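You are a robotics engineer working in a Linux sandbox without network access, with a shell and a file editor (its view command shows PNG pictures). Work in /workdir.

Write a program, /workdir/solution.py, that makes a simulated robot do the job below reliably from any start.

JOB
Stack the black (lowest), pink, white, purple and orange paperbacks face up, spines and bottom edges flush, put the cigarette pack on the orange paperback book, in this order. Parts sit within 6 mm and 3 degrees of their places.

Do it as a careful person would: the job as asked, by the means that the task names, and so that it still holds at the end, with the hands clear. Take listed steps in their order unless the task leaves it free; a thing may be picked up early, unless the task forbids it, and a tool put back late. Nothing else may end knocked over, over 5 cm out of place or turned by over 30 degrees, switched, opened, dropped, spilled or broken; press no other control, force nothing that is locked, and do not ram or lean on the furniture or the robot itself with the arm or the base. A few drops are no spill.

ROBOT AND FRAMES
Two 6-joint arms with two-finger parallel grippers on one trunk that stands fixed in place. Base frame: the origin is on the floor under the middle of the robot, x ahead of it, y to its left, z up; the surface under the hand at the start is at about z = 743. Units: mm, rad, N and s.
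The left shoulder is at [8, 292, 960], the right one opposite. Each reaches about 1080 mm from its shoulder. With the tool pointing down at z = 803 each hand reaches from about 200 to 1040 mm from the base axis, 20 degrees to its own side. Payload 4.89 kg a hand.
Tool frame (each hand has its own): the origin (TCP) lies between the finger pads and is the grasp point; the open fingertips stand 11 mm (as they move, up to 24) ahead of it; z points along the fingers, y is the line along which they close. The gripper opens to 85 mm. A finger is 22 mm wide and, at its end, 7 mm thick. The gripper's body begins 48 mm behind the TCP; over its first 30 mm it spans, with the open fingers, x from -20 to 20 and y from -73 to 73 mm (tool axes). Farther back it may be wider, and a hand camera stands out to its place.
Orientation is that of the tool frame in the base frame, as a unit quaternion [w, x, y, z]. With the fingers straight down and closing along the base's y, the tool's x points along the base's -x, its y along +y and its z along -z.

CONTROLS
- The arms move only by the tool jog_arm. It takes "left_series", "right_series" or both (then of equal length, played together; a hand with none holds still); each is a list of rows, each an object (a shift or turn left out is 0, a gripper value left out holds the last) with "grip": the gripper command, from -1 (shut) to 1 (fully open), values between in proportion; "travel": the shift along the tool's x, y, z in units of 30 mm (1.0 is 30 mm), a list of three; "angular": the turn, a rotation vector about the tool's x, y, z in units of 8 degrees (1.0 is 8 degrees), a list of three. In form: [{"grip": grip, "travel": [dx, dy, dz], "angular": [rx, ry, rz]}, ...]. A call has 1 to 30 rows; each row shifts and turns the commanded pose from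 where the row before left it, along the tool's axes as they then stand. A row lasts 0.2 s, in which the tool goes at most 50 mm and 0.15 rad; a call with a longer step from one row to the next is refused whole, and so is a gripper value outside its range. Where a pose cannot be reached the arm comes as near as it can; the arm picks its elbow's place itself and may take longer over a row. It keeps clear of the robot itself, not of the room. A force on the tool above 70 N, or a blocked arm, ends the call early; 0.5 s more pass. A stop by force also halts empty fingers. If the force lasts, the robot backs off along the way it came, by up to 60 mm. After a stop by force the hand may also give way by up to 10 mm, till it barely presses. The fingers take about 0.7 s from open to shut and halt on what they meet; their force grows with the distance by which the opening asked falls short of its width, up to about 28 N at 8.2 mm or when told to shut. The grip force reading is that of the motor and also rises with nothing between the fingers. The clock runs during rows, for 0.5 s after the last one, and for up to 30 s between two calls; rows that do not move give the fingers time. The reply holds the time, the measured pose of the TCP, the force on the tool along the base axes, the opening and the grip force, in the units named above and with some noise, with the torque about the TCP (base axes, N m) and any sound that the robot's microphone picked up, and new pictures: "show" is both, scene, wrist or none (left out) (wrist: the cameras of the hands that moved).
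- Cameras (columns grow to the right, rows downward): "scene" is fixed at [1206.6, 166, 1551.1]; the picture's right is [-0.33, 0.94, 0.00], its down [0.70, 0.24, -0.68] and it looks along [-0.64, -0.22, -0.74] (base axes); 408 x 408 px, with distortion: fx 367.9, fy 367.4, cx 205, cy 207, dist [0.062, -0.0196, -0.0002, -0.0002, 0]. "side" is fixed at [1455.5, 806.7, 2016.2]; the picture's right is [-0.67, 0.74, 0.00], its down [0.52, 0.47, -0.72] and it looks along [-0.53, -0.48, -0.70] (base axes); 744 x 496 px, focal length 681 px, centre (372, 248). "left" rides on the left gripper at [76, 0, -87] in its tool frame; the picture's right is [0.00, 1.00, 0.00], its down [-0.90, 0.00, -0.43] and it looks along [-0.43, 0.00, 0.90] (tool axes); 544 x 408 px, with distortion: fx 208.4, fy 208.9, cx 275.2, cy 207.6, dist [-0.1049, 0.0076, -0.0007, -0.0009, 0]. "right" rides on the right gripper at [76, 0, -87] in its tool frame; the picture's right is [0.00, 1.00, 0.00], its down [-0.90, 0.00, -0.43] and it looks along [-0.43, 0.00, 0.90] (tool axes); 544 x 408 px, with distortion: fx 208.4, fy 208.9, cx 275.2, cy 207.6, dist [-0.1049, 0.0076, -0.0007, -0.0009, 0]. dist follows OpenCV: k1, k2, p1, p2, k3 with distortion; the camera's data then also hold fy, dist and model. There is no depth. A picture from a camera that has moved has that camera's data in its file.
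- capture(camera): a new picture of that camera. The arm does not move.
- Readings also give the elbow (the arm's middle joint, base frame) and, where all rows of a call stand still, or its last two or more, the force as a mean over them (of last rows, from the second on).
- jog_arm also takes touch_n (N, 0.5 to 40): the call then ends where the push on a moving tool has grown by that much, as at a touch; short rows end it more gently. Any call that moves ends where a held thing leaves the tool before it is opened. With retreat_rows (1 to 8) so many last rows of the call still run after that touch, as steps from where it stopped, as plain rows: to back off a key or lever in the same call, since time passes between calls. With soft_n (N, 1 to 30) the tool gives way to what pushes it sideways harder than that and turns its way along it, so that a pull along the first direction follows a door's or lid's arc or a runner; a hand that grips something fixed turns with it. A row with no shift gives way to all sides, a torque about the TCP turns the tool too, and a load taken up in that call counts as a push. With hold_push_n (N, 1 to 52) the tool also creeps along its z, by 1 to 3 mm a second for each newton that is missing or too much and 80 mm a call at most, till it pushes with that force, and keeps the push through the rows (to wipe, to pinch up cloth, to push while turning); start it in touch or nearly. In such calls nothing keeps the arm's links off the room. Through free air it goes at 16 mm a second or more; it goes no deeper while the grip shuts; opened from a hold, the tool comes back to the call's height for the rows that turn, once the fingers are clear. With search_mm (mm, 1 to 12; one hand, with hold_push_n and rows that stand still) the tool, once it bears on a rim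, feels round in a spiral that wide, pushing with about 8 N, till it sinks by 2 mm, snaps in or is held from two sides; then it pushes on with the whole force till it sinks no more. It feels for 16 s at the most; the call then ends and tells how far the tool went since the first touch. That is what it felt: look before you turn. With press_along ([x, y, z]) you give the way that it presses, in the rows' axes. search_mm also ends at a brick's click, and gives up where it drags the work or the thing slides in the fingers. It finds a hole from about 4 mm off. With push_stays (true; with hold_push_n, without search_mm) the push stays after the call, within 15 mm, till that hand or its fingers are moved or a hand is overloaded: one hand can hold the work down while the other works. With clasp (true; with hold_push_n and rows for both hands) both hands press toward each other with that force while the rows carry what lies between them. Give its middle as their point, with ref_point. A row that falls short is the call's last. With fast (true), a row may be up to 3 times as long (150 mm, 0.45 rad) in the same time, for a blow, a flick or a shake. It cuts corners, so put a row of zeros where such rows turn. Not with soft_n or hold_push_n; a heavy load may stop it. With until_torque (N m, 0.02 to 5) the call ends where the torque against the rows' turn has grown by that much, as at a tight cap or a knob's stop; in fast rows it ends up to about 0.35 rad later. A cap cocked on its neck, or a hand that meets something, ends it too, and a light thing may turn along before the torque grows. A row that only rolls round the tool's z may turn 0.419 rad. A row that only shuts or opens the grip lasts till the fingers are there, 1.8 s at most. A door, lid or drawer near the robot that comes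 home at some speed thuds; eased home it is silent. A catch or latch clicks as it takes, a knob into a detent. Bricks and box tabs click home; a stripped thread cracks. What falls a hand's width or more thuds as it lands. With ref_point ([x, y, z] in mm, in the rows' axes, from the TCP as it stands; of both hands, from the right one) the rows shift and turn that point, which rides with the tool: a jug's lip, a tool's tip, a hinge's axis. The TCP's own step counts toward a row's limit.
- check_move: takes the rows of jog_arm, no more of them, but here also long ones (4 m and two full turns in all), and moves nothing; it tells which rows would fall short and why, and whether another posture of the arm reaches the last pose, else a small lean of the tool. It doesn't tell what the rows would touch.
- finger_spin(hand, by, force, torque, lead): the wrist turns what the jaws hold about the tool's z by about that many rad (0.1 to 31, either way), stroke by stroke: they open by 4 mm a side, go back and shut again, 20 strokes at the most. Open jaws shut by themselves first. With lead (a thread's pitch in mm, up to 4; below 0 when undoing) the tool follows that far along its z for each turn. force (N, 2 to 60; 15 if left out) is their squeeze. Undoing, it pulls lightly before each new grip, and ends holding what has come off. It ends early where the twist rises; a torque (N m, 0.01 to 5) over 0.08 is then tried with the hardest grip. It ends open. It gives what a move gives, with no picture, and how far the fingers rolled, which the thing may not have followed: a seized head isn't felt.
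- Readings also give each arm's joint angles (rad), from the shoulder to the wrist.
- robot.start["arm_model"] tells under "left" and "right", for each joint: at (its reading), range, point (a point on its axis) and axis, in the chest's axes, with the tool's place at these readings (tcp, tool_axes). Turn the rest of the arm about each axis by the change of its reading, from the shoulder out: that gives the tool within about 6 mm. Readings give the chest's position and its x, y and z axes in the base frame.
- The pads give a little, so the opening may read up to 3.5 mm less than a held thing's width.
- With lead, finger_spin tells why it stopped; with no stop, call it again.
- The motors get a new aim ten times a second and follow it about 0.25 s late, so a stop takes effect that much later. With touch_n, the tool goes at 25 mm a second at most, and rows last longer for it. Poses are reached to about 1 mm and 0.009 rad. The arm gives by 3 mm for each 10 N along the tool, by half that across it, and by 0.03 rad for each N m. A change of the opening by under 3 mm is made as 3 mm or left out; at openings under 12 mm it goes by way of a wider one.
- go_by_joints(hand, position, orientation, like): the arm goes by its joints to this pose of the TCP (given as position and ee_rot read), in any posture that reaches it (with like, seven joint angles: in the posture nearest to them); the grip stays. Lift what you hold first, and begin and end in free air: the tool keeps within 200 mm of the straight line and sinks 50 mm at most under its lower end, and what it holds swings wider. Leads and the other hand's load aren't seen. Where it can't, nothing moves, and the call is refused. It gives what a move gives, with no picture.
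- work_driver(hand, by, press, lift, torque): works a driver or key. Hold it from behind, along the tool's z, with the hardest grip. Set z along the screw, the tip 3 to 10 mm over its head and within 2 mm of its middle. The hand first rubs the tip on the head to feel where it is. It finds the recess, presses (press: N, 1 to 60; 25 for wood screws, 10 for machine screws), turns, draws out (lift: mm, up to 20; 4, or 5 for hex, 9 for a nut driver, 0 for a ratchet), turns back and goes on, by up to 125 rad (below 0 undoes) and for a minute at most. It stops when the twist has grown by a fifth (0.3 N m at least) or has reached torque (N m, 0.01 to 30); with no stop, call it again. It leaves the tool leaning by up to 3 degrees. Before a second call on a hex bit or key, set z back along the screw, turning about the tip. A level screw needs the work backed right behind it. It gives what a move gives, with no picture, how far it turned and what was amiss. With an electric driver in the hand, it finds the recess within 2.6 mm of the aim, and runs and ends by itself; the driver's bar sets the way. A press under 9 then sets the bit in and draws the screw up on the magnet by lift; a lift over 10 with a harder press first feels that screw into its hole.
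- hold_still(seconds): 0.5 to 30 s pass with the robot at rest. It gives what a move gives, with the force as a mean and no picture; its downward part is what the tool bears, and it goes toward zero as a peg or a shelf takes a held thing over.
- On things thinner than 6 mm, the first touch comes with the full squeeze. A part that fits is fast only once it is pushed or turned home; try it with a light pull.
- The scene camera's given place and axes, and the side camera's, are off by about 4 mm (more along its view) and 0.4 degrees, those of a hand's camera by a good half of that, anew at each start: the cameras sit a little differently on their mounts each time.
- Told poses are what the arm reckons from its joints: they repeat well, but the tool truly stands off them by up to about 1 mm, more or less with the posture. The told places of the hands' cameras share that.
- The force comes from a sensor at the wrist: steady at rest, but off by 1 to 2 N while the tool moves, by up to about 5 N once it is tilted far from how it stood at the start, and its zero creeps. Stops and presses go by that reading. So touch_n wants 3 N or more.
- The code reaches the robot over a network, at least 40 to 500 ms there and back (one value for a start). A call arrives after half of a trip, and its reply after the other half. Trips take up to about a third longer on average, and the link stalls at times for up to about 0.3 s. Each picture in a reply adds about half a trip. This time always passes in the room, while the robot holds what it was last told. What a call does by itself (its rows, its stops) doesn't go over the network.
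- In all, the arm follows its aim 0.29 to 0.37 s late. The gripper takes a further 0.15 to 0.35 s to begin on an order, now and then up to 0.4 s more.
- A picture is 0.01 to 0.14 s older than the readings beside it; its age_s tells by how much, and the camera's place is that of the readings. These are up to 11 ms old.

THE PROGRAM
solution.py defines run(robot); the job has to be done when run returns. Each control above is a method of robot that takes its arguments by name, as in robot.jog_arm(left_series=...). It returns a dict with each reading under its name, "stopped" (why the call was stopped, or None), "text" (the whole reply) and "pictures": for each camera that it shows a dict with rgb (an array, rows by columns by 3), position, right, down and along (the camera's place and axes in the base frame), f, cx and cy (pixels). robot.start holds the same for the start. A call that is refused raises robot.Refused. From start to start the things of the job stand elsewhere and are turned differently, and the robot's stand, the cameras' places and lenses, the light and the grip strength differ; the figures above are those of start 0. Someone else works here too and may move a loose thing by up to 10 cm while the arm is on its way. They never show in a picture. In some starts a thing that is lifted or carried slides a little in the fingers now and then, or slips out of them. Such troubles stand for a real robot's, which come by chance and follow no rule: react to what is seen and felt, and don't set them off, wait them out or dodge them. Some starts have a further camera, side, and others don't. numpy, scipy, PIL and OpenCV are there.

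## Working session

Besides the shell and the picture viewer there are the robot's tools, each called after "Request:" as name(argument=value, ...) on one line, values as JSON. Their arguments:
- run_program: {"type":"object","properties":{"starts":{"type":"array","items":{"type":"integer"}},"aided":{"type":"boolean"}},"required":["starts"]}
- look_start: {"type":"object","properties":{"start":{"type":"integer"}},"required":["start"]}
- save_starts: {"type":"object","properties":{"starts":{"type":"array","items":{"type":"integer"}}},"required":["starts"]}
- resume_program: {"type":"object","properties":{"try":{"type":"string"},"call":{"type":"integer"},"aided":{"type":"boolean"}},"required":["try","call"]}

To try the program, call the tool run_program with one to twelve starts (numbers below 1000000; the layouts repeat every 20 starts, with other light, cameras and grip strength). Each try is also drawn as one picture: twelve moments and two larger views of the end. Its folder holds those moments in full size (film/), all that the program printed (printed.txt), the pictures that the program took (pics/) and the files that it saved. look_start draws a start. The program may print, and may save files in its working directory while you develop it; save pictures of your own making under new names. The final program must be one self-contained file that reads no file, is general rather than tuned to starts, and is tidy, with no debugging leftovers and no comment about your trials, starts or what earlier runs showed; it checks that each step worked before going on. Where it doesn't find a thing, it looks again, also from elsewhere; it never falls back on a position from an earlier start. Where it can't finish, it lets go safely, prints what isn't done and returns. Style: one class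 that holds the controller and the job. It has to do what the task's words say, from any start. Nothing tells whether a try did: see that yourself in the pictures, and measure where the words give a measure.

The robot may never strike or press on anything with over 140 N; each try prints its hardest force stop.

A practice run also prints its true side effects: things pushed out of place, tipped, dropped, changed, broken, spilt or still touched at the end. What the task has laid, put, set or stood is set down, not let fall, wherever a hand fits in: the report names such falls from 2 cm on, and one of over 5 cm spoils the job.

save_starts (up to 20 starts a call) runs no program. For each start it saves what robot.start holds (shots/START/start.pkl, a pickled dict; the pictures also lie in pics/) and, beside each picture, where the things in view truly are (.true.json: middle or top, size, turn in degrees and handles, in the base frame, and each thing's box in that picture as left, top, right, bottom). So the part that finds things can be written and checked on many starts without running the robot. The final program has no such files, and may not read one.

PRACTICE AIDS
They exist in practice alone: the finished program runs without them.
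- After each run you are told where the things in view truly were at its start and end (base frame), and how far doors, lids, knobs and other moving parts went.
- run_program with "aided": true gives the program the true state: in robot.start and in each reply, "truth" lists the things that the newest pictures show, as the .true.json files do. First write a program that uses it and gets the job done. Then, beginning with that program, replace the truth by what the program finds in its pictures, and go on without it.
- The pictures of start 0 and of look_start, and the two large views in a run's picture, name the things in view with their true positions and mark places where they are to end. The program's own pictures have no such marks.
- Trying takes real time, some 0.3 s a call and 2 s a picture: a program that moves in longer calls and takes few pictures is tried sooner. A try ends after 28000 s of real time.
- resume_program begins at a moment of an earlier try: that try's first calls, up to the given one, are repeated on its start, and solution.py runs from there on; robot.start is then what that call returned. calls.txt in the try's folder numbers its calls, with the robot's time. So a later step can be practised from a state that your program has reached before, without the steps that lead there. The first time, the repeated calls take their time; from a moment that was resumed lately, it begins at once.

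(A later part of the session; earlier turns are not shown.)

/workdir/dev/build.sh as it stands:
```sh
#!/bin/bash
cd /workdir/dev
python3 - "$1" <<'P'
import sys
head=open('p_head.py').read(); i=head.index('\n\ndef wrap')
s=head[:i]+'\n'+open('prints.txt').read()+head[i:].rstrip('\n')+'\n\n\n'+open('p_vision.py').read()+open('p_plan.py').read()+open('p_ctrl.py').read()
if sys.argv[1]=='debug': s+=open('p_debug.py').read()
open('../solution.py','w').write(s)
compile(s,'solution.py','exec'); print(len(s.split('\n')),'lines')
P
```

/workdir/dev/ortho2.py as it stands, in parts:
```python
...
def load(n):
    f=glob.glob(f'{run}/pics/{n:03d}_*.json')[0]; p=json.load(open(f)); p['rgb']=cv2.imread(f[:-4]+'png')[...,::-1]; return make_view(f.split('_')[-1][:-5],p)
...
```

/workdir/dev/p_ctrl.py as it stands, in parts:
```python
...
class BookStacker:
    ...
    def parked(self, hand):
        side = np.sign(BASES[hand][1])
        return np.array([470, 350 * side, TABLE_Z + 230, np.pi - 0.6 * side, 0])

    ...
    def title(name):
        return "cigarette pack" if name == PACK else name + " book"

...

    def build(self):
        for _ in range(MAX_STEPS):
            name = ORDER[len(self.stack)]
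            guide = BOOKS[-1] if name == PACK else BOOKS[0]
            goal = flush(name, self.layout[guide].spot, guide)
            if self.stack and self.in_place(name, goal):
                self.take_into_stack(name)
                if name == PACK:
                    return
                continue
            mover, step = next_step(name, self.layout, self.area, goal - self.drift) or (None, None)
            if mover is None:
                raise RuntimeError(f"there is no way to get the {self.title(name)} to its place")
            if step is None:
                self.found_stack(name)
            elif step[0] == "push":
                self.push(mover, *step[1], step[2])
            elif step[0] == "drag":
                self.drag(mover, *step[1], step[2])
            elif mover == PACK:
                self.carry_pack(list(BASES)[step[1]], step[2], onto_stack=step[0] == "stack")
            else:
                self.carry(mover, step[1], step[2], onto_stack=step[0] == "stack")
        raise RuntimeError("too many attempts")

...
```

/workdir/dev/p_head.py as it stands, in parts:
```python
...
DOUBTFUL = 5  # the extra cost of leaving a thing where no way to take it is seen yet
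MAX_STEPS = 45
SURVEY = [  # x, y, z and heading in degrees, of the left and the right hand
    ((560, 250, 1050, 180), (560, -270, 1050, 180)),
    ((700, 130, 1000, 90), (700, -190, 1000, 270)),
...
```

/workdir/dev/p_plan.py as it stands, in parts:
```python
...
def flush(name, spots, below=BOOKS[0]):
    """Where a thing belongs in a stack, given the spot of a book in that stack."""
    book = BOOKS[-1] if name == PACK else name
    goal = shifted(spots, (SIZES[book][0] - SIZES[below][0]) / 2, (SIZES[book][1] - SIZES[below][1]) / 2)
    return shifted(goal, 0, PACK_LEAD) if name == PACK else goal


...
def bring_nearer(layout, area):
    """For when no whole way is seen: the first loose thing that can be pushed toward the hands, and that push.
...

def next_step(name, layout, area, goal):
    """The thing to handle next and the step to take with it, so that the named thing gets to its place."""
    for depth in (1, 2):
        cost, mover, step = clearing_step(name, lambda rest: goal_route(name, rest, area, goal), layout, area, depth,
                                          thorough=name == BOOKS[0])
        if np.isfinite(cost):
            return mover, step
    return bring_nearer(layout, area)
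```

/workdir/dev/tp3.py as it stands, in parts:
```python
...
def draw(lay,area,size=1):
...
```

```bash
cd /workdir; cat dev/tp3.py; ls /tmp/fail_*; cat /tmp/bash_jobs.1000/3acbd6d76081/rc; ps aux | grep tp3 | head
```

```text
import sys,pickle,time
for f in ('p_head.py','p_plan.py'): exec(open('/workdir/dev/'+f).read())
np.set_printoptions(precision=0,suppress=True,linewidth=200)
L=pickle.load(open('/workdir/dev/layouts.pkl','rb'))
import os
WHO=os.environ.get('WHO')
def on_table(p): return np.all((np.linalg.norm(p,axis=1)<RIM[1]+10)|((p[:,0]>-240)&(p[:,0]<450)&(p[:,1]>130)))
def sim(i,seed=0,verbose=False):
    rng=np.random.default_rng(seed*100+i); C,sp=L[i]; sp={n:s.copy() for n,s in sp.items()}
    if seed>=100:
        d=np.r_[rng.uniform(-25,25,2),0]; C=C+d[:2]; sp={n:s+d for n,s in sp.items()}
        for n in ('purple','orange','pack','white'):
            for _ in range(20):
                s=sp[n]+[*rng.uniform(-40,40,2),rng.uniform(-3.14,3.14) if n!='white' else rng.uniform(-.2,.2)]
                if min(gap(outline(n,s),outline(m,sp[m])) for m in sp if m!=n)>5 and (n=='purple' or (n=='orange' and s[1]-C[1]<475 and (corners(n,s)-C)[:,0].min()>-215) or np.linalg.norm(s[:2]-C)<255): sp[n]=s; break
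    pts=np.vstack([C+RIM[1]*unit(np.radians(np.arange(0,360,10)))]+[corners(n,sp[n]) for n in ('purple','orange')])
    area=work_area(C,{n:SimpleNamespace(spot=s) for n,s in sp.items()})
    FIX=[boxes(np.array([C[0]-131,C[1]+765,0]),75,100),boxes(np.array([C[0]+115,C[1]+620,0]),103,72)]; when=rng.integers(0,1 if WHO=='black' else 5)
    moved=False; stack=[]; log=[]; t0=time.time(); tmax=0
    for it in range(30):
        if len(stack)==6: break
        lay={}
        for n in sp:
            lean=n=='black' and n not in stack and gap(outline(n,sp[n]),outline('pink',sp['pink']))<0
            lv=stack_level(n) if n in stack else (7 if lean else 0)
            if lean and gap(boxes(sp[n],0,0),outline('pink',sp['pink']))<-25: lean,lv=False,9
            lay[n]=SimpleNamespace(spot=sp[n],box=outline(n,sp[n]),level=lv,top=lv+SIZES[n][2],leaning=lean,fixed=n in stack)
        lay['wall']=SimpleNamespace(box=boxes(np.array([C[0],C[1]+WORK_DEPTH+500,0]),1000,500),level=0,top=np.inf,leaning=False,fixed=True)
        n=(BOOKS+(PACK,))[len(stack)]
        t1=time.time(); r=next_step(n,lay,area,flush(n,sp['black'])); tmax=max(tmax,time.time()-t1)
        if r is None: log.append('FAIL '+n); break
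        m,st=r
        if st is None: stack.append(m); log.append('site%s'%np.r_[sp[m][:2],np.degrees(sp[m][2])].round().astype(int)); continue
        if not moved and it>=when:
            k0=WHO or rng.choice([k for k in sp if k not in stack and not things_on(k,lay)])
            s=None
            if k0 not in stack and not things_on(k0,lay):
              for _ in range(200):
                c=sp[k0]+[*(rng.uniform(50,100)*unit(rng.uniform(0,6.3))),0]
                if min(gap(outline(k0,c),outline(k,sp[k])) for k in sp if k!=k0)>3 and min(gap(outline(k0,c),f) for f in FIX)>5 and on_table(corners(k0,c)-C): s=c; break
            if s is not None: moved=True; log.append('<%s moved %s to rel %s>'%(k0,(s-sp[k0])[:2].round(),np.r_[s[:2]-C,np.degrees(s[2])].round())); sp[k0]=s; continue
        if st[0]=='drag':
            d=(st[2]-sp[m])*rng.uniform(*((0,.9) if m=='black' else (.3,.9) if m==PACK else (.7,1))); sp[m]=sp[m]+d; log.append('%s:DRAG%s%s'%(m[:2],st[1][0][0],d[:2].round().astype(int))); continue
        if st[0]=='push':
            for w in st[2]:
                for k in sp:
                    if k!=m and k not in stack and k not in things_on(m,lay) and m not in things_on(k,lay):
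                        g=gap(outline(m,w),outline(k,sp[k]))
                        if g<0:
                            c=[sp[k]+[*(-g*unit(a+q*QUARTER)),0] for a in (w[2],sp[k][2]) for q in range(4)]
                            sp[k]=max(c,key=lambda s:gap(outline(m,w),outline(k,s))); log[-1:]+=[] if log and log[-1]=='~'+k[:2] else ['~'+k[:2]]
            d=(st[2][-1]-sp[m])+[*rng.normal(0,2,2),0]; sp[m]=sp[m]+d+[0,0,rng.normal(0,.01)]; log.append('%s:%s%d%s'%(m[:2],st[1][0][0]+'oSiS'[st[1][1]],st[1][2],np.r_[d[:2],np.degrees(d[2])].round().astype(int)))
        else:
            a=lambda s:np.degrees(wrap(s[2]+st[1]*QUARTER-QUARTER))
            log.append('%s:%s%d'%(m[:2],st[0][0].upper(),st[1])+('(%d>%d)'%(a(sp[m]),a(st[2])) if m!=PACK else str(st[2][:2].round().astype(int)))); sp[m]=st[2]+[*rng.normal(0,.7,2),0]
            if st[0]=='stack': stack.append(m)
    ok=len(stack)==6
    if not ok: pickle.dump((n,lay,area),open(f'/tmp/fail_{WHO}_{i}_{seed}.pkl','wb'))
    if 1: print(i,seed,'OK' if ok else 'FAIL',len(log)-1,'%.0fs/%.0fs'%(time.time()-t0,tmax),' '.join(log),flush=True)
    return ok,len(log)-1
if __name__=='__main__':
    seed=int(sys.argv[1]); ids=list(map(int,sys.argv[2:])) or range(20)
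    R=[sim(i,seed,True if seed==0 or sys.argv[2:] else False) for i in ids]; print(sum(r[0] for r in R),np.mean([r[1] for r in R]))

def draw(lay,area,size=1):
    im=np.full((1000,700,3),255,'u1'); P=lambda p:np.int32(np.stack([p[...,0]-350+0*p[...,0],550-p[...,1]],-1))
    X,Y=np.meshgrid(np.arange(700)+350,550-np.arange(1000)); G=np.dstack([X,Y]).astype(float)
    im[depth_inside(area,G)>0]=225
    for b in BASES.values(): cv2.circle(im,tuple(map(int,P(b))),900,(0,150,0),1)
    col=dict(black=(0,0,0),pink=(200,150,255),white=(200,200,0),purple=(160,0,120),orange=(0,120,255),pack=(0,120,0))
    for n,t in without(lay,'wall').items():
        c=corners(n,t.spot)[[0,1,3,2]]; cv2.polylines(im,[P(c)],True,col[n],2); cv2.line(im,tuple(map(int,P(c[0]))),tuple(map(int,P(c[1]))),col[n],5)
    return im
/tmp/fail_0_1.pkl
/tmp/fail_10_0.pkl
/tmp/fail_11_0.pkl
/tmp/fail_12_1.pkl
/tmp/fail_13_0.pkl
/tmp/fail_13_2.pkl
/tmp/fail_14_1.pkl
/tmp/fail_15_0.pkl
/tmp/fail_15_1.pkl
/tmp/fail_15_2.pkl
/tmp/fail_15_3.pkl
/tmp/fail_16_0.pkl
/tmp/fail_18_1.pkl
/tmp/fail_18_3.pkl
/tmp/fail_2_0.pkl
/tmp/fail_2_2.pkl
/tmp/fail_5_0.pkl
/tmp/fail_6_0.pkl
/tmp/fail_6_1.pkl
/tmp/fail_6_2.pkl
/tmp/fail_9_0.pkl
/tmp/fail_black_6_1.pkl
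/tmp/fail_black_6_2.pkl
/tmp/fail_black_6_4.pkl
/tmp/fail_orange_11_2.pkl
/tmp/fail_orange_11_3.pkl
/tmp/fail_orange_12_2.pkl
/tmp/fail_orange_2_1.pkl
/tmp/fail_orange_2_2.pkl
/tmp/fail_pack_13_1.pkl
/tmp/fail_pack_13_3.pkl
/tmp/fail_pack_2_4.pkl
agent     9873  0.0  0.0   4320  2644 ?        S    23:07   0:00 grep tp3cat: /tmp/bash_jobs.1000/3acbd6d76081/rc: No such file or directory
```

```bash
cd /workdir/dev; kill -- -$(cat /tmp/bash_jobs.1000/3acbd6d76081/pid) 2>/dev/null; sed -n 288,396p p_ctrl.py; grep -h "^6 " /tmp/a.txt /tmp/b.txt | grep FAIL | cut -c1-900
```

```text
        stances = stances_over(planned.spot, HOVER + planned.level / 4)
        self.rise()
        self.travel(stances, tolerance=10)
        stayed = self.find(name)
        seen = self.layout[name]
        unchanged = (offset(name, seen.spot, planned.spot) < 9 and abs(seen.level - planned.level) < 4
                     and seen.leaning == planned.leaning and self.stack == stack)
        if unchanged and not stayed:
            self.travel(stances, tolerance=10)
        return unchanged

    def close_in(self, name, stances_over):
        """Hovers, then goes down to just above the thing for a last look, which may put the step off once."""
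        if not self.hover(name, stances_over):
            return False
        seen, model = self.layout[name], self.models[name]
        self.travel(stances_over(seen.spot, max(seen.top, 21) + 24), tolerance=1.0, pace=25)
        pose, sightings = track(model, self.take_pictures(BASES), seen.pose)
        unmoved = coverage(model, sightings) > 0.15 and offset(name, spot_of(pose), seen.spot) < 4
        self.doubted = None if unmoved or self.doubted == name else name
        return self.doubted is None

    def descend(self, targets):
        """Lowers the fingers beside a thing, feeling their way; tells whether nothing was in it.

        Unless a new look explains what they came down on, its place is avoided from then on.
        """
        self.sync()
        if self.move({hand: stance + [0, 0, 1.5, 0, 0] for hand, stance in targets.items()}, pace=5, touch_n=5):
            self.travel(targets, tolerance=0.8, pace=4)
            return True
        hand, before = max(targets, key=lambda hand: self.force(hand)[2]), dict(self.layout)
        position, axes = self.measured(hand)
        tips = position + axes[:, 2] * tips_ahead(self.openings[hand])
        fingers = boxes(np.array([*tips[:2], self.stances[hand][3]]), 5, self.openings[hand] / 2 + 7)
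        self.rise()
        self.look()
        if all(offset(name, before[name].spot, self.layout[name].spot) < 3 for name in SIZES):
            self.add_obstacle(fingers, max(tips[2] - TABLE_Z, 15))
        return False

    # ------------------------------------------------------------ pushing and dragging

    def push(self, name, hand, quarter, side, way):
        """Slides a thing along a way of spots, with the fingers of one hand behind an edge."""
        thing, opening, places = self.layout[name], push_opening(name), push_places(name, way, side, quarter)
        thin = {key: other for key, other in self.layout.items() if other.top <= SIZES[name][2] - PUSH_FACE}
        beneath = [other.top for key, other in thin.items() if finger_room(places, opening, {key: other}, 0).min() < 10]
        height = max(beneath, default=0) + 2.5
        lean, middle = push_lean(hand, places)[0].max(), easy_heading(hand, places[0])
        first = middle + wrap(places[0, 2] - middle)
        overhang = (thing.top - height) * np.tan(lean)
        if quarter % 2:
            depth, edge = opening / 2 + FINGER_BACK, overhang * np.cos(lean)
        else:
            depth, edge = (overhang, FINGER / 2) if quarter else (0, -FINGER / 2)

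        def stance(spot, tips, back=FINGER_GAP):
            point = facing(name, spot, side, depth + back)
            return tip_stance(point, tips, first + wrap(spot[2] - way[0, 2]), lean, opening, edge)

        def lookout(spot, tips):
            return self.with_other_parked(hand, stance(spot, tips, -60 if quarter == 2 else 0))

        self.set_opening(hand, opening)
        if not self.hover(name, lookout):
            return
        spots = way + np.outer(np.linspace(1, 0, len(way)), turned_short(self.layout[name].spot - way[0]))
        self.travel({hand: stance(spots[0], max(thing.top, 21) + 24)}, tolerance=1.5, pace=25)
        if not self.descend({hand: stance(spots[0], height)}):
            return
        self.sync()
        if self.follow({hand: [stance(spot, height, 0) for spot in spots]}, touch_n=12):
            self.expect(name, spots[-1], 0)
        self.sync()
        backward = unit(self.stances[hand][3] - quarter * QUARTER)
        self.move({hand: self.stances[hand] + [*(8 * backward), 1, 0, 0]}, pace=4)
        self.rise()
        self.find(name)

    def drag(self, name, hand, heading, lean, end):
        """Slides a thing toward a spot under the fingertips of one hand."""
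        opening, press = push_opening(name), PACK_DRAG_PRESS if name == PACK else DRAG_PRESS

        def stance(spot, height):
            return tip_stance(shifted(spot, 0, PACK_GRASP * (name == PACK)), height, heading, lean, opening)

        self.set_opening(hand, opening)
        if not self.close_in(name, lambda spot, height: self.with_other_parked(hand, stance(spot, height))):
            return
        thing = self.layout[name]
        face = thing.pose[2] - TABLE_Z
        self.sync()
        touched = not self.move({hand: stance(thing.spot, face - 6)}, pace=3, touch_n=4)
        if touched and abs(self.stances[hand][2] - stance(thing.spot, face)[2]) < 6:
            self.move({hand: self.stances[hand]}, rest=4, hold_push_n=press)
            self.move({hand: self.stances[hand] + [*(end - thing.spot)[:2], 0, 0, 0]}, pace=7, hold_push_n=press)
            self.expect(name, end, thing.level)
        self.rise()
        self.find(name)

    # ------------------------------------------------------------ carrying books

    def hold(self, grip, centre, height, squeeze=SQUEEZE, pace=14):
        """Moves a clasp to a centre [x, y, heading] and tip height, and notes how the arms gave way, for the next move.

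        Gives the largest error that was left. Once the book is no longer held, it does nothing.
        """
        grip.depth += (squeeze - grip.squeeze) / CLASP_STIFFNESS
6 1 FAIL 29 568s/32s pa:li0[-23 -18   0] pa:li3[-28 186 -45] bl:ro1[147  28  34] <black moved [67. 66.] to rel [ 184. -125.  126.]> bl:DRAGr[-23  -6] bl:DRAGr[-29  -8] pi:ro1[25 41  6] pa:C0[780  80] pa:C0[780 100] pa:lo3[111  99  21] pa:C0[780  80] pa:lo3[ 94 151  26] pa:C0[780  80] pa:C0[780 100] pa:lo3[113  95  21] pa:C0[780  80] pa:lo3[102 162  28] pa:C0[780  80] pa:lo3[ 58  68 -21] pa:li1[-58 -47   0] pa:lo3[112  96   0] pa:C0[780  80] pa:lo3[ 97 152  26] pa:C0[780  80] pa:lo3[ 55  66 -21] pa:li1[-57 -45   0] pa:lo3[115  95   0] pa:C0[780  80] pa:lo3[ 94 148  26] pa:C0[780  80]
6 2 FAIL 29 412s/27s pa:li0[-26 -14   0] pa:li3[-36 184 -45] bl:ro1[146  33  34] <black moved [45. 87.] to rel [160. -99. 127.]> bl:DRAGr[-19 -19] pa:C0[780  40] pa:lo3[127 156 -48] pa:C0[780  40] pa:lo3[120 164  48] pa:C0[780  40] pa:lo3[129 159 -48] pa:C0[780  40] pa:lo3[119 168  48] pa:C0[780  40] pa:lo3[115 152 -45] pa:C0[780  40] pa:lo3[119 161  48] pa:C0[780  40] pa:lo3[131 159 -48] pa:C0[780  40] pa:lo3[121 167  48] pa:C0[780  40] pa:lo3[114 150 -45] pa:C0[780  40] pa:lo3[121 166  48] pa:C0[780  40] pa:lo3[128 155 -48] pa:C0[780  40] pa:lo3[122 165  48] pa:C0[780  40]
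6 4 FAIL 29 443s/24s pa:li0[-26 -16   0] pa:li3[-28 187 -45] bl:ro1[141  27  34] <black moved [32. 58.] to rel [ 142. -134.  127.]> pa:C0[780  40] pa:lo3[127 155 -48] pa:C0[780  40] pa:lo3[118 165  48] pa:C0[780  40] pa:lo3[127 159 -48] pa:C0[780  40] pa:lo3[121 163  48] pa:C0[780  40] pa:lo3[130 156 -48] pa:C0[780  40] pa:lo3[125 180  52] pa:C0[780  40] pa:lo3[129 157 -48] pa:C0[780  40] pa:lo3[123 167  48] pa:C0[780  40] pa:lo3[128 159 -48] pa:C0[780  40] pa:lo3[119 163  48] pa:C0[780  40] pa:lo3[127 158 -48] pa:C0[780  40] pa:lo3[122 167  48] pa:C0[780  40] pa:lo3[128 156 -48]
```

```bash
cd /workdir/dev; cat > df6.py <<'E'
import sys
from tp3 import *
ims=[]
for f in sys.argv[1:]:
    n,lay,area=pickle.load(open(f,'rb'))
    ims.append(draw(lay,area))
    print(f,n,{k:(t.spot[:2].round(),round(float(np.degrees(t.spot[2]))),t.level,t.leaning) for k,t in lay.items() if k!='wall'})
    print(' bring_nearer',(lambda r: r and (r[0],r[1][0],r[1][1],r[1][2][-1] if r[1][0]=='push' else r[1][2]))(bring_nearer(lay,area)))
cv2.imwrite('/tmp/f.png',cv2.resize(np.hstack(ims),None,fx=.6,fy=.6,interpolation=cv2.INTER_AREA))
E
python3 df6.py /tmp/fail_black_6_1.pkl /tmp/fail_black_6_2.pkl /tmp/fail_black_6_4.pkl
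```

```text
/tmp/fail_black_6_1.pkl black {'black': (array([ 915., -147.]), 126, 0, np.False_), 'pink': (array([726., -88.]), 148, 0, False), 'white': (array([604.,  11.]), 153, 0, False), 'purple': (array([702., 221.]), 91, 0, False), 'orange': (array([810., 433.]), -6, 0, False), 'pack': (array([874., 229.]), 341, 0, False)}
 bring_nearer ('orange', 'drag', ('left', np.float64(3.3289242513347497), np.float64(0.0)), array([788., 395.,  -0.]))
/tmp/fail_black_6_2.pkl black {'black': (array([ 925., -126.]), 127, 0, np.False_), 'pink': (array([ 701., -129.]), 142, 0, False), 'white': (array([604.,  11.]), 153, 0, False), 'purple': (array([702., 221.]), 91, 0, False), 'orange': (array([810., 433.]), -6, 0, False), 'pack': (array([902., 205.]), 348, 0, False)}
 bring_nearer ('black', 'drag', ('right', np.float64(3.299071253498336), np.float64(0.19991117378976608)), array([ 885., -166.,    2.]))
/tmp/fail_black_6_4.pkl black {'black': (array([ 926., -142.]), 127, 0, np.False_), 'pink': (array([ 701., -129.]), 142, 0, False), 'white': (array([604.,  11.]), 153, 0, False), 'purple': (array([702., 221.]), 91, 0, False), 'orange': (array([810., 433.]), -6, 0, False), 'pack': (array([779.,  40.]), 345, 0, False)}
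 bring_nearer ('black', 'drag', ('right', np.float64(3.282245075942317), np.float64(0.1858312382627789)), array([ 878., -170.,    2.]))
```

```bash
cd /workdir/dev; cp p_plan.py p_plan_v6.py; cp p_ctrl.py p_ctrl_v7.py; cp p_head.py p_head_v6.py; python3 - <<'P'
s=open('p_plan.py').read()
old='''def next_step(name, layout, area, goal):
    """The thing to handle next and the step to take with it, so that the named thing gets to its place."""
'''
new='''def next_step(name, layout, area, goal, parked=()):
    """The thing to handle next and the step to take with it, so that the named thing gets to its place.

    Parked lists the other things handled since it last moved; one that was handled in vain too often is left alone.
    """
    layout = {key: SimpleNamespace(**{**vars(thing), "fixed": thing.fixed or parked.count(key) >= MAX_PARKINGS})
              for key, thing in layout.items()}
'''
assert old in s
open('p_plan.py','w').write(s.replace(old,new))
s=open('p_head.py').read()
s=s.replace("MAX_STEPS = 45\n","MAX_STEPS = 45\nMAX_PARKINGS = 4\n")
open('p_head.py','w').write(s)
s=open('tp3.py').read()
s=s.replace("moved=False; stack=[];","moved=False; parked=[]; stack=[];").replace("flush(n,sp['black']));","flush(n,sp['black']),parked);").replace("for it in range(30)","for it in range(40)")
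s=s.replace("        m,st=r\n","        m,st=r\n        parked=[] if m==n else parked+[m]\n")
open('tp3.py','w').write(s)
P
(for s in 1 4; do WHO=black python3 tp3.py $s 6; done > /tmp/a.txt 2>&1 &  for s in 2; do WHO=black python3 tp3.py $s 6; done > /tmp/b.txt 2>&1; wait); cat /tmp/a.txt /tmp/b.txt
```

```text
6 1 OK 25 271s/40s pa:li0[-23 -18   0] pa:li3[-28 186 -45] bl:ro1[147  28  34] <black moved [67. 66.] to rel [ 184. -125.  126.]> bl:DRAGr[-23  -6] bl:DRAGr[-29  -8] pi:ro1[25 41  6] pa:C0[780  80] pa:C0[780 100] pa:lo3[111  99  21] pa:C0[780  80] bl:ro0[ 44 -60  17] pa:lo3[105 109   0] ~wh pi:ri3[-125 -124  -41] bl:ri2[-119  149  -28] site[841 -58 113] pi:ro1[32  2  0] pi:S0(16>23) wh:S0(63>23) pu:S0(0>23) or:li1[   1 -119   28] or:li0[-146 -100   41] or:S0(-28>23) pa:C0[740  80] pa:S1[867 -63]
1 25.0
6 4 OK 23 202s/25s pa:li0[-26 -16   0] pa:li3[-28 187 -45] bl:ro1[141  27  34] <black moved [32. 58.] to rel [ 142. -134.  127.]> pa:C0[780  40] pa:lo3[127 155 -48] pa:C0[780  40] pa:lo3[118 165  48] pu:lo1[ 46   0 -10] pu:li3[-114   35  -28] wh:C3(-26>-45) pu:lo1[ 211 -210    0] bl:DRAGr[-13 -47] pi:C3(-37>14) bl:ri3[-157  -90    0] bl:ri2[-105  145    0] site[ 652 -134  127] pi:S3(14>-52) wh:S3(-45>-52) pu:S0(-37>37) or:li1[ -36 -157    0] or:lo1[  40 -204   48] or:S0(-46>37) pa:S0[ 679 -132]
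1 23.0
6 2 FAIL 39 385s/33s pa:li0[-26 -14   0] pa:li3[-36 184 -45] bl:ro1[146  33  34] <black moved [45. 87.] to rel [160. -99. 127.]> bl:DRAGr[-19 -19] pa:C0[780  40] pa:lo3[127 156 -48] pa:C0[780  40] pa:lo3[120 164  48] pu:lo1[ 46   3 -10] pu:li0[-13 -70 -17] pu:li3[-101   67    0] pu:lo1[ 40 -21   0] pi:C3(-37>30) bl:ro0[  8 -14   3] pu:li3[-25  13   0] bl:ri2[-50  54  17] bl:ro0[ 39 -26   0] pi:ri2[-44 -16   0] bl:ri2[-97  75 -28] site[824 -37 121] pu:lo2[20 38 10] or:lo2[58 -7 14] pa:C0[760 360] pa:C0[800 120] pa:C0[760 360] pa:C0[800 120] pu:lo2[ 19  60 -14] or:li1[ 11 -75  17] or:lo2[27 15 -7] or:lo1[  72 -132   21] pu:lo1[ 36 -32   0] pu:lo2[154 143 -30] pi:C3(30>-75) pi:S0(15>30) wh:S0(63>30) pu:li0[-159 -172   34] pu:S0(-25>30) or:DRAGl[-33 -19] or:li0[-30 -29   6]
0 39.0
```

```bash
cd /workdir/dev; grep -n "MAX_PARKINGS\|MAX_STEPS" p_*.py | grep -v _v; python3 - <<'P'
s=open('p_ctrl.py').read()
old='''    def build(self):
        for _ in range(MAX_STEPS):
'''
new='''    def build(self):
        parked = []
        for _ in range(MAX_STEPS):
'''
assert old in s; s=s.replace(old,new)
old='''            mover, step = next_step(name, self.layout, self.area, goal - self.drift) or (None, None)
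            if mover is None:
                raise RuntimeError(f"there is no way to get the {self.title(name)} to its place")
'''
new='''            mover, step = next_step(name, self.layout, self.area, goal - self.drift, parked) or (None, None)
            if mover is None:
                raise RuntimeError(f"there is no way to get the {self.title(name)} to its place")
            parked = [] if mover == name else parked + [mover]
'''
assert old in s; s=s.replace(old,new)
open('p_ctrl.py','w').write(s)
s=open('p_head.py').read()
s=s.replace("MAX_STEPS = 45\n","MAX_STEPS = 60\n")
open('p_head.py','w').write(s)
P
grep -n "next_step" p_debug.py; bash build.sh final; cd ..; awk 'length>120' solution.py | wc -l; python3 -m pyflakes solution.py 2>&1 | head; sed -n 60,100p solution.py | cut -c1-130
```

```text
p_ctrl.py:631:        for _ in range(MAX_STEPS):
p_head.py:56:MAX_STEPS = 45
p_head.py:57:MAX_PARKINGS = 4
p_plan.py:472:    layout = {key: SimpleNamespace(**{**vars(thing), "fixed": thing.fixed or parked.count(key) >= MAX_PARKINGS})
56:    fhook('next_step',planned)
1533 lines
0
python3.13: No module named pyflakes
    ((700, 130, 1000, 90), (700, -190, 1000, 270)),
    ((600, 200, 1000, 30), (600, -220, 1000, 330)),
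    ((520, 330, 1000, 250), (520, -380, 1000, 110)),
    ((820, 230, 960, 150), (820, -260, 960, 210)),
]

# The print on each top face: grey levels on a 2 mm grid, one byte a cell, deflated.
PRINTS = {
    "black": (
        "eNrtmIFy4yAMRFlJyP//x7cr7KZ35yRN8cx1cqhNxjj2Q0KLEW5t2bJly5a9bOY0m4VEl01iPAoTc5QYlH4NxSYpRGTO+tKvoPig+L1OUmZf"
        "SVLEPYhvZZOe9kHZ5sY+d0r8IIrP6WBA8uVxMdlHI78XUOmn+23KO6Xwsie9XzCtfKf4/LSaft6cUOxfRdR2yuzTvMeDFGm9mHTzGDVvV8gg"
        "7JIE+ttQ/JJJtjsTs2KKK/SybNmyZcuW/Q+GWrvRANy9BF8oBKDryrjRP4N8YX33xAEBohp776h/bSnsqTuisPp3ftL6ZixSzLN7j+RxQNub"
        "4EmMxgOKXhNYenp0ut8jNvfNMzJUCdZh90h/EpGRQgA7b8kyJ1Jh6EariMjnyf5kdI2b4UGJxtgEgyg1TgKy8YRSEVlg96WrXCpKOgfLB8Xp"
        "2COKJcss9gT9mUC9KITyRlWCPORY2aNSDOA2EcZMoo0UA3uSFQyGJHXwKNnAb7+fXInbWdyHOPymzb9rWetUNEY0yjvsjOIUV+xRcAh87/1D"
        "wb7pd6sQw6XQM38pphpcrxcf8oVDCeaVYpValSql0CWGYCZOxDd8od6ZU3bCZLMzzyE01zTklzJuZIgS577wLPvqEsRBsRKyKK73M94HRVc9"
        "oVjF3ooCUXhXTT/CU7cyGGijf49iRRGHFG8I29ucAqK0GBRrg3KaJO0Q7Bhd9ej6gOdC48IHlzLNyyhfTjGcv346NPen9HRffN6OHPtFvPRE"
        "5szB55ZhrVLL3rDyAI61vd2qh1fFbodpTal1xWpx+YYvJ7ay9Bb2C1d3Dbo="
    ),
    "pink": (
        "eNrtmOFuwzAIhGOOI+//xjvc/eik2klaNrlTrS6JNBlj+DiH7PtnvNMIssAK3WMVKzU72iMqjPg6vqwxWLEV1kBbYiVKdrTXGFnIlwXRq4hO"
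        "eEVJ11iRYJaIVEm+i3zhfyIuSmLi7stYYc2BxnWiW6SZH8H7C8Hzj+Atz1xJZRe1E1zFlyLmSjS8JkdXNf6ZRdU+gT10EdJpDcwj8LAmw9z0"
        "Qzdn7nAA01XBR1YImHEnUsxchqa+BB5ZSU1mP0Q9N5SIzhXgFH2HJ+E5lYnDgnoPxevheG0ZJQner0oTx58U5g2+WBMwHTg96T6IHzGLrDiz"
        "EH9IeM0wWlGrxPQ9R//WThI4ERhPfrI4Wcdc6PPJGV+K9Pm6v1I4qUnPSEpT3nHTPR5p3d1i3LChaVbzrcH07Btbk16Zt6nHuFskNmqWJmiS"
        "77LXokXXThxZuUNPsyxaeqP7nlPZmOhKPts8FP5DJpgiqeQxU6iiRrKb0muvo0d5NOUBZ1J51A5NhOOm+y9Sp1PI0ounigt5/OSfZ7q1lXwc"
        "UTcqxWjpw03hfFOKdUWm2y5JlKCjmNVsx2a76kDQ+IC6sRU0yEbT+Q5rkT5R1QAbvB6O0FDWbrIf3z+BOKLuktDRH2MVuJLCUcsa/GfNRFnL"
        "RxyWc2a9v2LG8Cg4thJJHrKOdBs4fqKhiPgGLy+/+hL/Tg3FZ7zp+AIqnMr/"
    ),
    "white": (
        "eNrtWNt24yAMNLoM///HK4GT+AIYiLftgzlNnWIzlkbSIBrj3xoA5ta9lu+v7acvb6D8CKoYGLYZ8+u3rk7AYMYYVGYavKOf53f44iRMntBp"
        "Mndk4Otk3hr1/2BqhuL8FHazfUlTzBPcAbM3Bl0+lZ6aMAYN8ejPnYoGoB+llWQjMHUooD8PUX9ZU/bOkQSqEl1y+ygAcYWoygma7qiue0mG"
        "gF7BlLnT9Z6iFquXTwoczT8pNOqyhB3KkQ1sVa1hzIu3rTE4whxKRlHLyp0Wb2GK/teTG4fUAroK8MoarcetUVM47Fmr4ZN7ObapOmoMCnWO"
        "KZ2o4n3RSP31cY+Zd23xKFbFyJaxldhDluIemEFrgNZW2R2hDQw+zT3QHVKczwdotYmH3iSWBTnDtK2/VhEAF4ygdaRAuX9HT6airJ0YKxuc"
        "8I9CNmoMWq7OVTdm1aAXBbfAfPbA3lIrvrfcQrTeX4RRDDIPVDq5ycjhK7HG/NJnPKNcm/5boSKaTwgqOpZeHFLnSYikvJBEBLLZhYKMGBOW"
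        "1AyTagCTf10MmCimP/ph8luZeV0pIegwjBBzEgyH4yAwQDKYhYecYhZ6O2eLDUEMmIybEY4prM+7D+aKM2wXIh2BQWAJ+oLxjwax4BnSiFP+"
        "TpK3NUFhPiKo880DMAYhyRqRxLekq+VhuvXztWDGQFXT8SedlL0wcg/bL/hscVGLDtsKWch58niJxVwjS3ekBAaRgyUBEnIGGcVhgGU1AH7l"
        "iGEkmDQXw6KjMJ697hQHtmK31QZDgWdhyP3x8rAfEqJ+brJTKzeaiptCgjH5GYEh/nBjsfHyQIJBPwyTq8NqjTuTy8O58Rd0p5+YAZDcZ/o3"
        "rwH1PLQ51Z8uhv2YRFHziT9D8KvWnNu3KSj/N5KaVphOiccnbZySdWOIG19og9NHo3K6DpKUT1obbtarxmc84xm/MP4BnJnK8g=="
    ),
    "purple": (
        "eNrtl9lWxCAMhpuV939js1AoClPOOMcbG3Wky0dC8odpj+Oxf2MA5wiJqB0cRPcsyzkgAJI+E7bRmtW8naTO5IFAxgM+AUsP7VvIxBwDiX9Y"
        "wHEhP0ZGm1EUFywBagw01gcKHoCxNqUwYh7P3Ypdxu63s8Q2HVrQSxYtQZktinXbjaTpV2ooS5bNJ2a2hOFAQT8EDdazhD7pNNMQLFOtKEf4"
```

```bash
cd /workdir; cat dev/p_vision.py; cat dev/meas.py
```

```text
# ---------------------------------------------------------------- seeing
# A pose is [x, y, z, tilt about x, tilt about y, yaw] of the middle of a top face (mm, rad).
# In a thing's own frame x runs from the spine to the fore-edge and y from the foot to the head.


def axes_of(pose):
    return Rotation.from_rotvec([pose[3], pose[4], 0]).as_matrix() @ turn_z(pose[5])


def on_face(pose, points):
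    """Base-frame places of points given in the plane of a top face."""
    return pose[:3] + points @ axes_of(pose)[:, :2].T


def make_view(name, picture):
    rgb = picture["rgb"].astype(np.float32)
    return SimpleNamespace(
        name=name, rgb=rgb, grey=rgb.mean(axis=2), position=np.array(picture["position"], float),
        axes=np.array([picture[key] for key in ("right", "down", "along")], float),
        focal=np.array([picture["f"], picture.get("fy", picture["f"])]),
        centre=np.array([picture["cx"], picture["cy"]]), dist=picture.get("dist", np.zeros(5)))


def in_camera(view, mount, points):
    """Points in the camera's axes; mount is the camera's shift and turn from its told place."""
    told = (points - view.position) @ view.axes.T
    return (told - mount[:3]) @ Rotation.from_rotvec(mount[3:]).as_matrix()


def sample(view, mount, points, image):
    """The image's values at a grid of base-frame points, and which of them are in the picture."""
    local = in_camera(view, mount, points)
    depth = np.maximum(local[..., 2], 1e-3)
    a, b = local[..., 0] / depth, local[..., 1] / depth
    r2 = np.minimum(a * a + b * b, 4.5)
    k1, k2, p1, p2, k3 = view.dist
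    radial = 1 + r2 * (k1 + r2 * (k2 + r2 * k3))
    u = view.focal[0] * (a * radial + 2 * p1 * a * b + p2 * (r2 + 2 * a * a)) + view.centre[0]
    v = view.focal[1] * (b * radial + 2 * p2 * a * b + p1 * (r2 + 2 * b * b)) + view.centre[1]
    inside = (r2 < 4.5) & (u > 1) & (v > 1) & (u < image.shape[1] - 2) & (v < image.shape[0] - 2)
    u, v = (np.clip(w, -5, 2000).astype(np.float32) for w in (u, v))
    return cv2.remap(image, u, v, cv2.INTER_CUBIC, borderMode=cv2.BORDER_REPLICATE), inside


def face_grid(width, length, cell):
    """Cell middles over a face, laid out like a picture of it with the head at the top."""
    columns, rows = round(width / cell), round(length / cell)
    return np.dstack(np.meshgrid((np.arange(columns) - (columns - 1) / 2) * cell,
                                 ((rows - 1) / 2 - np.arange(rows)) * cell))


def blur(image, sigma):
    return cv2.GaussianBlur(image, (0, 0), sigma)


def contrast(image, floor):
    """Fine detail at an even strength, whatever the light, shade or glare."""
    detail = blur(image, 0.8) - blur(image, 3.0)
    return detail / np.sqrt(blur(detail * detail, 4.0) + floor ** 2)


def make_model(name):
    """A thing's print, prepared as turned stencils for searching and as patches for measuring."""
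    width, length, _ = SIZES[name]
    ink = np.frombuffer(zlib.decompress(base64.b64decode(PRINTS[name])), np.uint8)
    ink = ink.reshape((length + 1) // 2, (width + 1) // 2).astype(np.float32)
    fine = cv2.resize(ink, (width, length), interpolation=cv2.INTER_CUBIC)
    reach, stride = (9, 8) if name == PACK else (13, 13)
    grid, patches = face_grid(width, length, 1), []
    for row in range(reach + 2, length - reach - 2, stride):
        for column in range(reach + 2, width - reach - 2, stride):
            patch = fine[row - reach:row + reach + 1, column - reach:column + reach + 1]
            slopes = np.array(np.gradient(blur(patch, 1.0)))[:, 3:-3, 3:-3].reshape(2, -1)
            weak, strong = np.linalg.eigvalsh(slopes @ slopes.T / slopes.shape[1])
            if weak > 0.008 and weak > 0.08 * strong:
                patches.append((row - reach, column - reach, patch, grid[row, column]))
    cell = 2.0 if name == PACK else 2.5
    coarse = contrast(cv2.resize(fine, None, fx=1 / cell, fy=1 / cell, interpolation=cv2.INTER_AREA), 0.25)
    side = int(np.hypot(*coarse.shape)) // 2 * 2 + 1
    middle, stencils = (np.array(coarse.shape[::-1]) - 1) / 2, []
    for degrees in range(0, 360, 8 if name == PACK else 4):
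        warp = cv2.getRotationMatrix2D(tuple(middle), degrees, 1.0)
        warp[:, 2] += side // 2 - middle
        stencils.append((np.radians(degrees), cv2.warpAffine(coarse, warp, (side, side)) / np.sum(coarse ** 2)))
    return SimpleNamespace(width=width, length=length, patches=patches, cell=cell, coarse=coarse, stencils=stencils)


def search(model, view, mount, height, count=3):
    """The level poses at a height whose print is most like the picture."""
    middle = view.position + view.axes[2] * (height - view.position[2]) / view.axes[2, 2]
    span = min(4.0 * (view.position[2] - height), 1100)
    grid = face_grid(span, span, model.cell) + middle[:2]
    plan, inside = sample(view, mount, np.dstack([grid, np.full(grid.shape[:2], height)]), view.grey)
    pad = len(model.stencils[0][1]) // 2
    plan = np.pad(contrast(plan, 2.0) * inside, pad)
    best, yaws = np.full(grid.shape[:2], -1.0), np.zeros(grid.shape[:2])
    for yaw, stencil in model.stencils:
        score = cv2.matchTemplate(plan, stencil, cv2.TM_CCORR)
        yaws[score > best] = yaw
        best = np.maximum(best, score)
    poses = []
    for _ in range(count):
        at = np.unravel_index(np.argmax(best), best.shape)
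        poses.append(np.array([*grid[at], height, 0, 0, yaws[at]]))
        best[np.linalg.norm(grid - grid[at], axis=2) < 15] = -1
    return poses


def nudge(model, view, mount, pose, radius=30):
    """The pose slid in its own plane to where the whole print is most like the picture."""
    cells, (rows, columns) = round(radius / model.cell), model.coarse.shape
    grid = face_grid((columns + 2 * cells) * model.cell, (rows + 2 * cells) * model.cell, model.cell)
    flat, inside = sample(view, mount, on_face(pose, grid), view.grey)
    score = cv2.matchTemplate(contrast(flat, 2.0) * inside, model.coarse, cv2.TM_CCORR)
    row, column = np.unravel_index(np.argmax(score), score.shape)
    return np.array([*on_face(pose, np.array([column - cells, cells - row]) * model.cell), *pose[3:]])


def match(model, view, mount, pose, radius):
    """Finds the print's patches near a pose; each row is a patch's x and y and its ray in the camera."""
    grid = face_grid(model.width + 2 * radius, model.length + 2 * radius, 1)
    flat, inside = sample(view, mount, on_face(pose, grid), view.grey)
    flat -= blur(flat, 12)
    marks = []
    for row, column, patch, point in model.patches:
        size = len(patch) + 2 * radius
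        window = np.s_[row:row + size, column:column + size]
        if inside[window].mean() < 0.9:
            continue
        score = cv2.matchTemplate(flat[window], patch, cv2.TM_CCOEFF_NORMED)
        i, j = np.unravel_index(np.argmax(score), score.shape)
        if score[i, j] > 0.62 and 0 < i < 2 * radius and 0 < j < 2 * radius:
            down, right = (0.5 * (s[0] - s[2]) / min(s[0] - 2 * s[1] + s[2], -1e-6)
                           for s in (score[i - 1:i + 2, j], score[i, j - 1:j + 2]))
            marks.append([*point, point[0] + j + right - radius, point[1] - (i + down - radius)])
    marks = np.reshape(marks, (-1, 4))
    rays = in_camera(view, mount, on_face(pose, marks[:, 2:]))
    return np.hstack([marks[:, :2], rays[:, :2] / rays[:, 2:]])


def misfit(view, mount, pose, marks):
    """How many pixels the marks lie from where a pose would put them."""
    local = in_camera(view, mount, on_face(pose, marks[:, :2]))
    return (local[:, :2] / local[:, 2:] - marks[:, 2:]) * view.focal[0]


def fit(pose, sightings, slack):
    """The pose that best explains (view, mount, marks) sightings; slack is how freely it may rise and tilt."""
    def residuals(change):
        errors = [misfit(view, mount, pose + change, marks).ravel() for view, mount, marks in sightings]
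        return np.concatenate(errors + [change[2:5] / [5.0, 0.05, 0.05] * 0.3 / slack])

    scale = [1, 1, 1, 0.01, 0.01, 0.01]
    rough = least_squares(residuals, np.zeros(6), x_scale=scale, loss="soft_l1", f_scale=0.5, max_nfev=8)
    return pose + least_squares(residuals, rough.x, x_scale=scale, loss="cauchy", f_scale=0.5, max_nfev=8).x


def track(model, cameras, pose):
    """Refines a rough pose in (view, mount) cameras; gives it with the sightings that agree with it."""
    sightings = []
    for radius in (8, 4, 3):
        sightings = [(view, mount, match(model, view, mount, pose, radius)) for view, mount in cameras]
        sightings = [sighting for sighting in sightings if len(sighting[2]) >= 2]
        if sum(len(marks) for _, _, marks in sightings) < 5:
            return pose, []
        pose = fit(pose, sightings, 1.0)
    agreed = [(view, mount, marks[np.linalg.norm(misfit(view, mount, pose, marks), axis=1) < 1.0])
              for view, mount, marks in sightings]
    return pose, [sighting for sighting in agreed if len(sighting[2]) >= 2]


def coverage(model, sightings):
    """The share of a print's patches that the sightings hold."""
    return len({tuple(point) for _, _, marks in sightings for point in marks[:, :2]}) / len(model.patches)


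def discover(model, cameras, heights):
    """Searches the cameras' pictures for a print; gives its pose as the first camera that finds it tells, or None."""
    for height in heights:
        for camera in cameras:
            tries = [track(model, [camera], pose) for pose in search(model, *camera, height)]
            pose, sightings = max(tries, key=lambda found: coverage(model, found[1]))
            if coverage(model, sightings) > 0.45:
                return pose
    return None


def calibrate(things):
    """Each camera's mount, such that all (pose, lies flat, sightings) agree from whichever side they were seen.

    Gives the mounts and the things' poses.
    """
    def unpack(values):
        rows = values.reshape(-1, 6)
        return dict(zip(CAMERAS, rows)), rows[len(CAMERAS):]

    def residuals(values):
        mounts, changes = unpack(values)
        errors = [mounts[name] / np.repeat([5.0, 0.009] if name in BASES else [12.0, 0.016], 3) for name in CAMERAS]
        for (pose, flat, sightings), change in zip(things, changes):
            errors.append(change / ([50, 50, 0.6, 0.002, 0.002, 0.5] if flat else [50, 50, 20, 0.2, 0.2, 0.5]))
            errors += [misfit(view, mounts[view.name], pose + change, marks).ravel() for view, _, marks in sightings]
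        return np.concatenate(errors)

    scale = np.tile(np.repeat([1, 0.004], 3), len(CAMERAS) + len(things))
    values = 0 * scale
    for loss, spread in (("soft_l1", 2.0), ("cauchy", 0.7)):
        values = least_squares(residuals, values, x_scale=scale, loss=loss, f_scale=spread, max_nfev=8).x
    mounts, changes = unpack(values)
    return mounts, [pose + change for (pose, _, _), change in zip(things, changes)]


def sightings_apart(model, cameras, pose):
    """The good sightings of a print near a pose, found in each camera alone, since the cameras may yet disagree."""
    found = [track(model, [camera], nudge(model, *camera, pose)) for camera in cameras]
    return [sightings[0] for seen, sightings in found if coverage(model, sightings) > 0.45
            and abs(wrap(seen[5] - pose[5])) < 0.07 and np.linalg.norm(seen[:3] - pose[:3]) < 35]


def find_table(cameras):
    """The middle of the round table, by its reddish rim; None if it is not seen."""
    cell = 4.0
    grid = face_grid(1500, 1700, cell) + [700, 0]
    redness = np.zeros(grid.shape[:2], np.float32)
    for view, mount in cameras:
        rgb, inside = sample(view, mount, np.dstack([grid, np.full(grid.shape[:2], TABLE_Z)]), view.rgb)
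        redness += np.clip((rgb[..., 0] - rgb[..., 1]) / (abs(rgb.sum(axis=2)) + 30), 0, 0.15) * inside
    radius = np.linalg.norm(face_grid(2 * RIM[1] + 74, 2 * RIM[1] + 74, cell), axis=2)
    rim = (radius > RIM[0] + 3) & (radius < RIM[1] - 3)
    beside = (abs(radius - RIM[0] + 15) < 12) | (abs(radius - RIM[1] - 15) < 12)
    score = cv2.filter2D(redness, -1, rim / rim.sum() - beside / beside.sum(), borderType=cv2.BORDER_CONSTANT)
    at = np.unravel_index(np.argmax(score), score.shape)
    return grid[at] if score[at] > 2 * score[np.linalg.norm(grid - grid[at], axis=2) > 50].max() else None
import sys,numpy as np
OFF=[(0,-6.5),(1,-7),(-10,-23),(-14.5,-27)]
for line in sys.stdin:
    if not line.strip(): continue
    v=list(map(float,line.split())); s=int(v[0]); S=np.reshape(v[1:],(6,3)); a=np.radians(S[0,2]); R=np.array([[np.cos(a),-np.sin(a)],[np.sin(a),np.cos(a)]])
    e=[np.linalg.norm(S[i+1,:2]-S[0,:2]-R@o) for i,o in enumerate(OFF)]+[np.linalg.norm(S[5,:2]-S[4,:2])]
    d=[(S[i,2]-S[0 if i<5 else 4,2]+90)%180-90 if i==5 else (S[i,2]-S[0,2]+180)%360-180 for i in range(1,6)]
    print(s,' '.join('%.1f/%d'%x for x in zip(e,d)),'OK' if max(e)<6 and max(map(abs,d))<3 else 'FAIL')
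```

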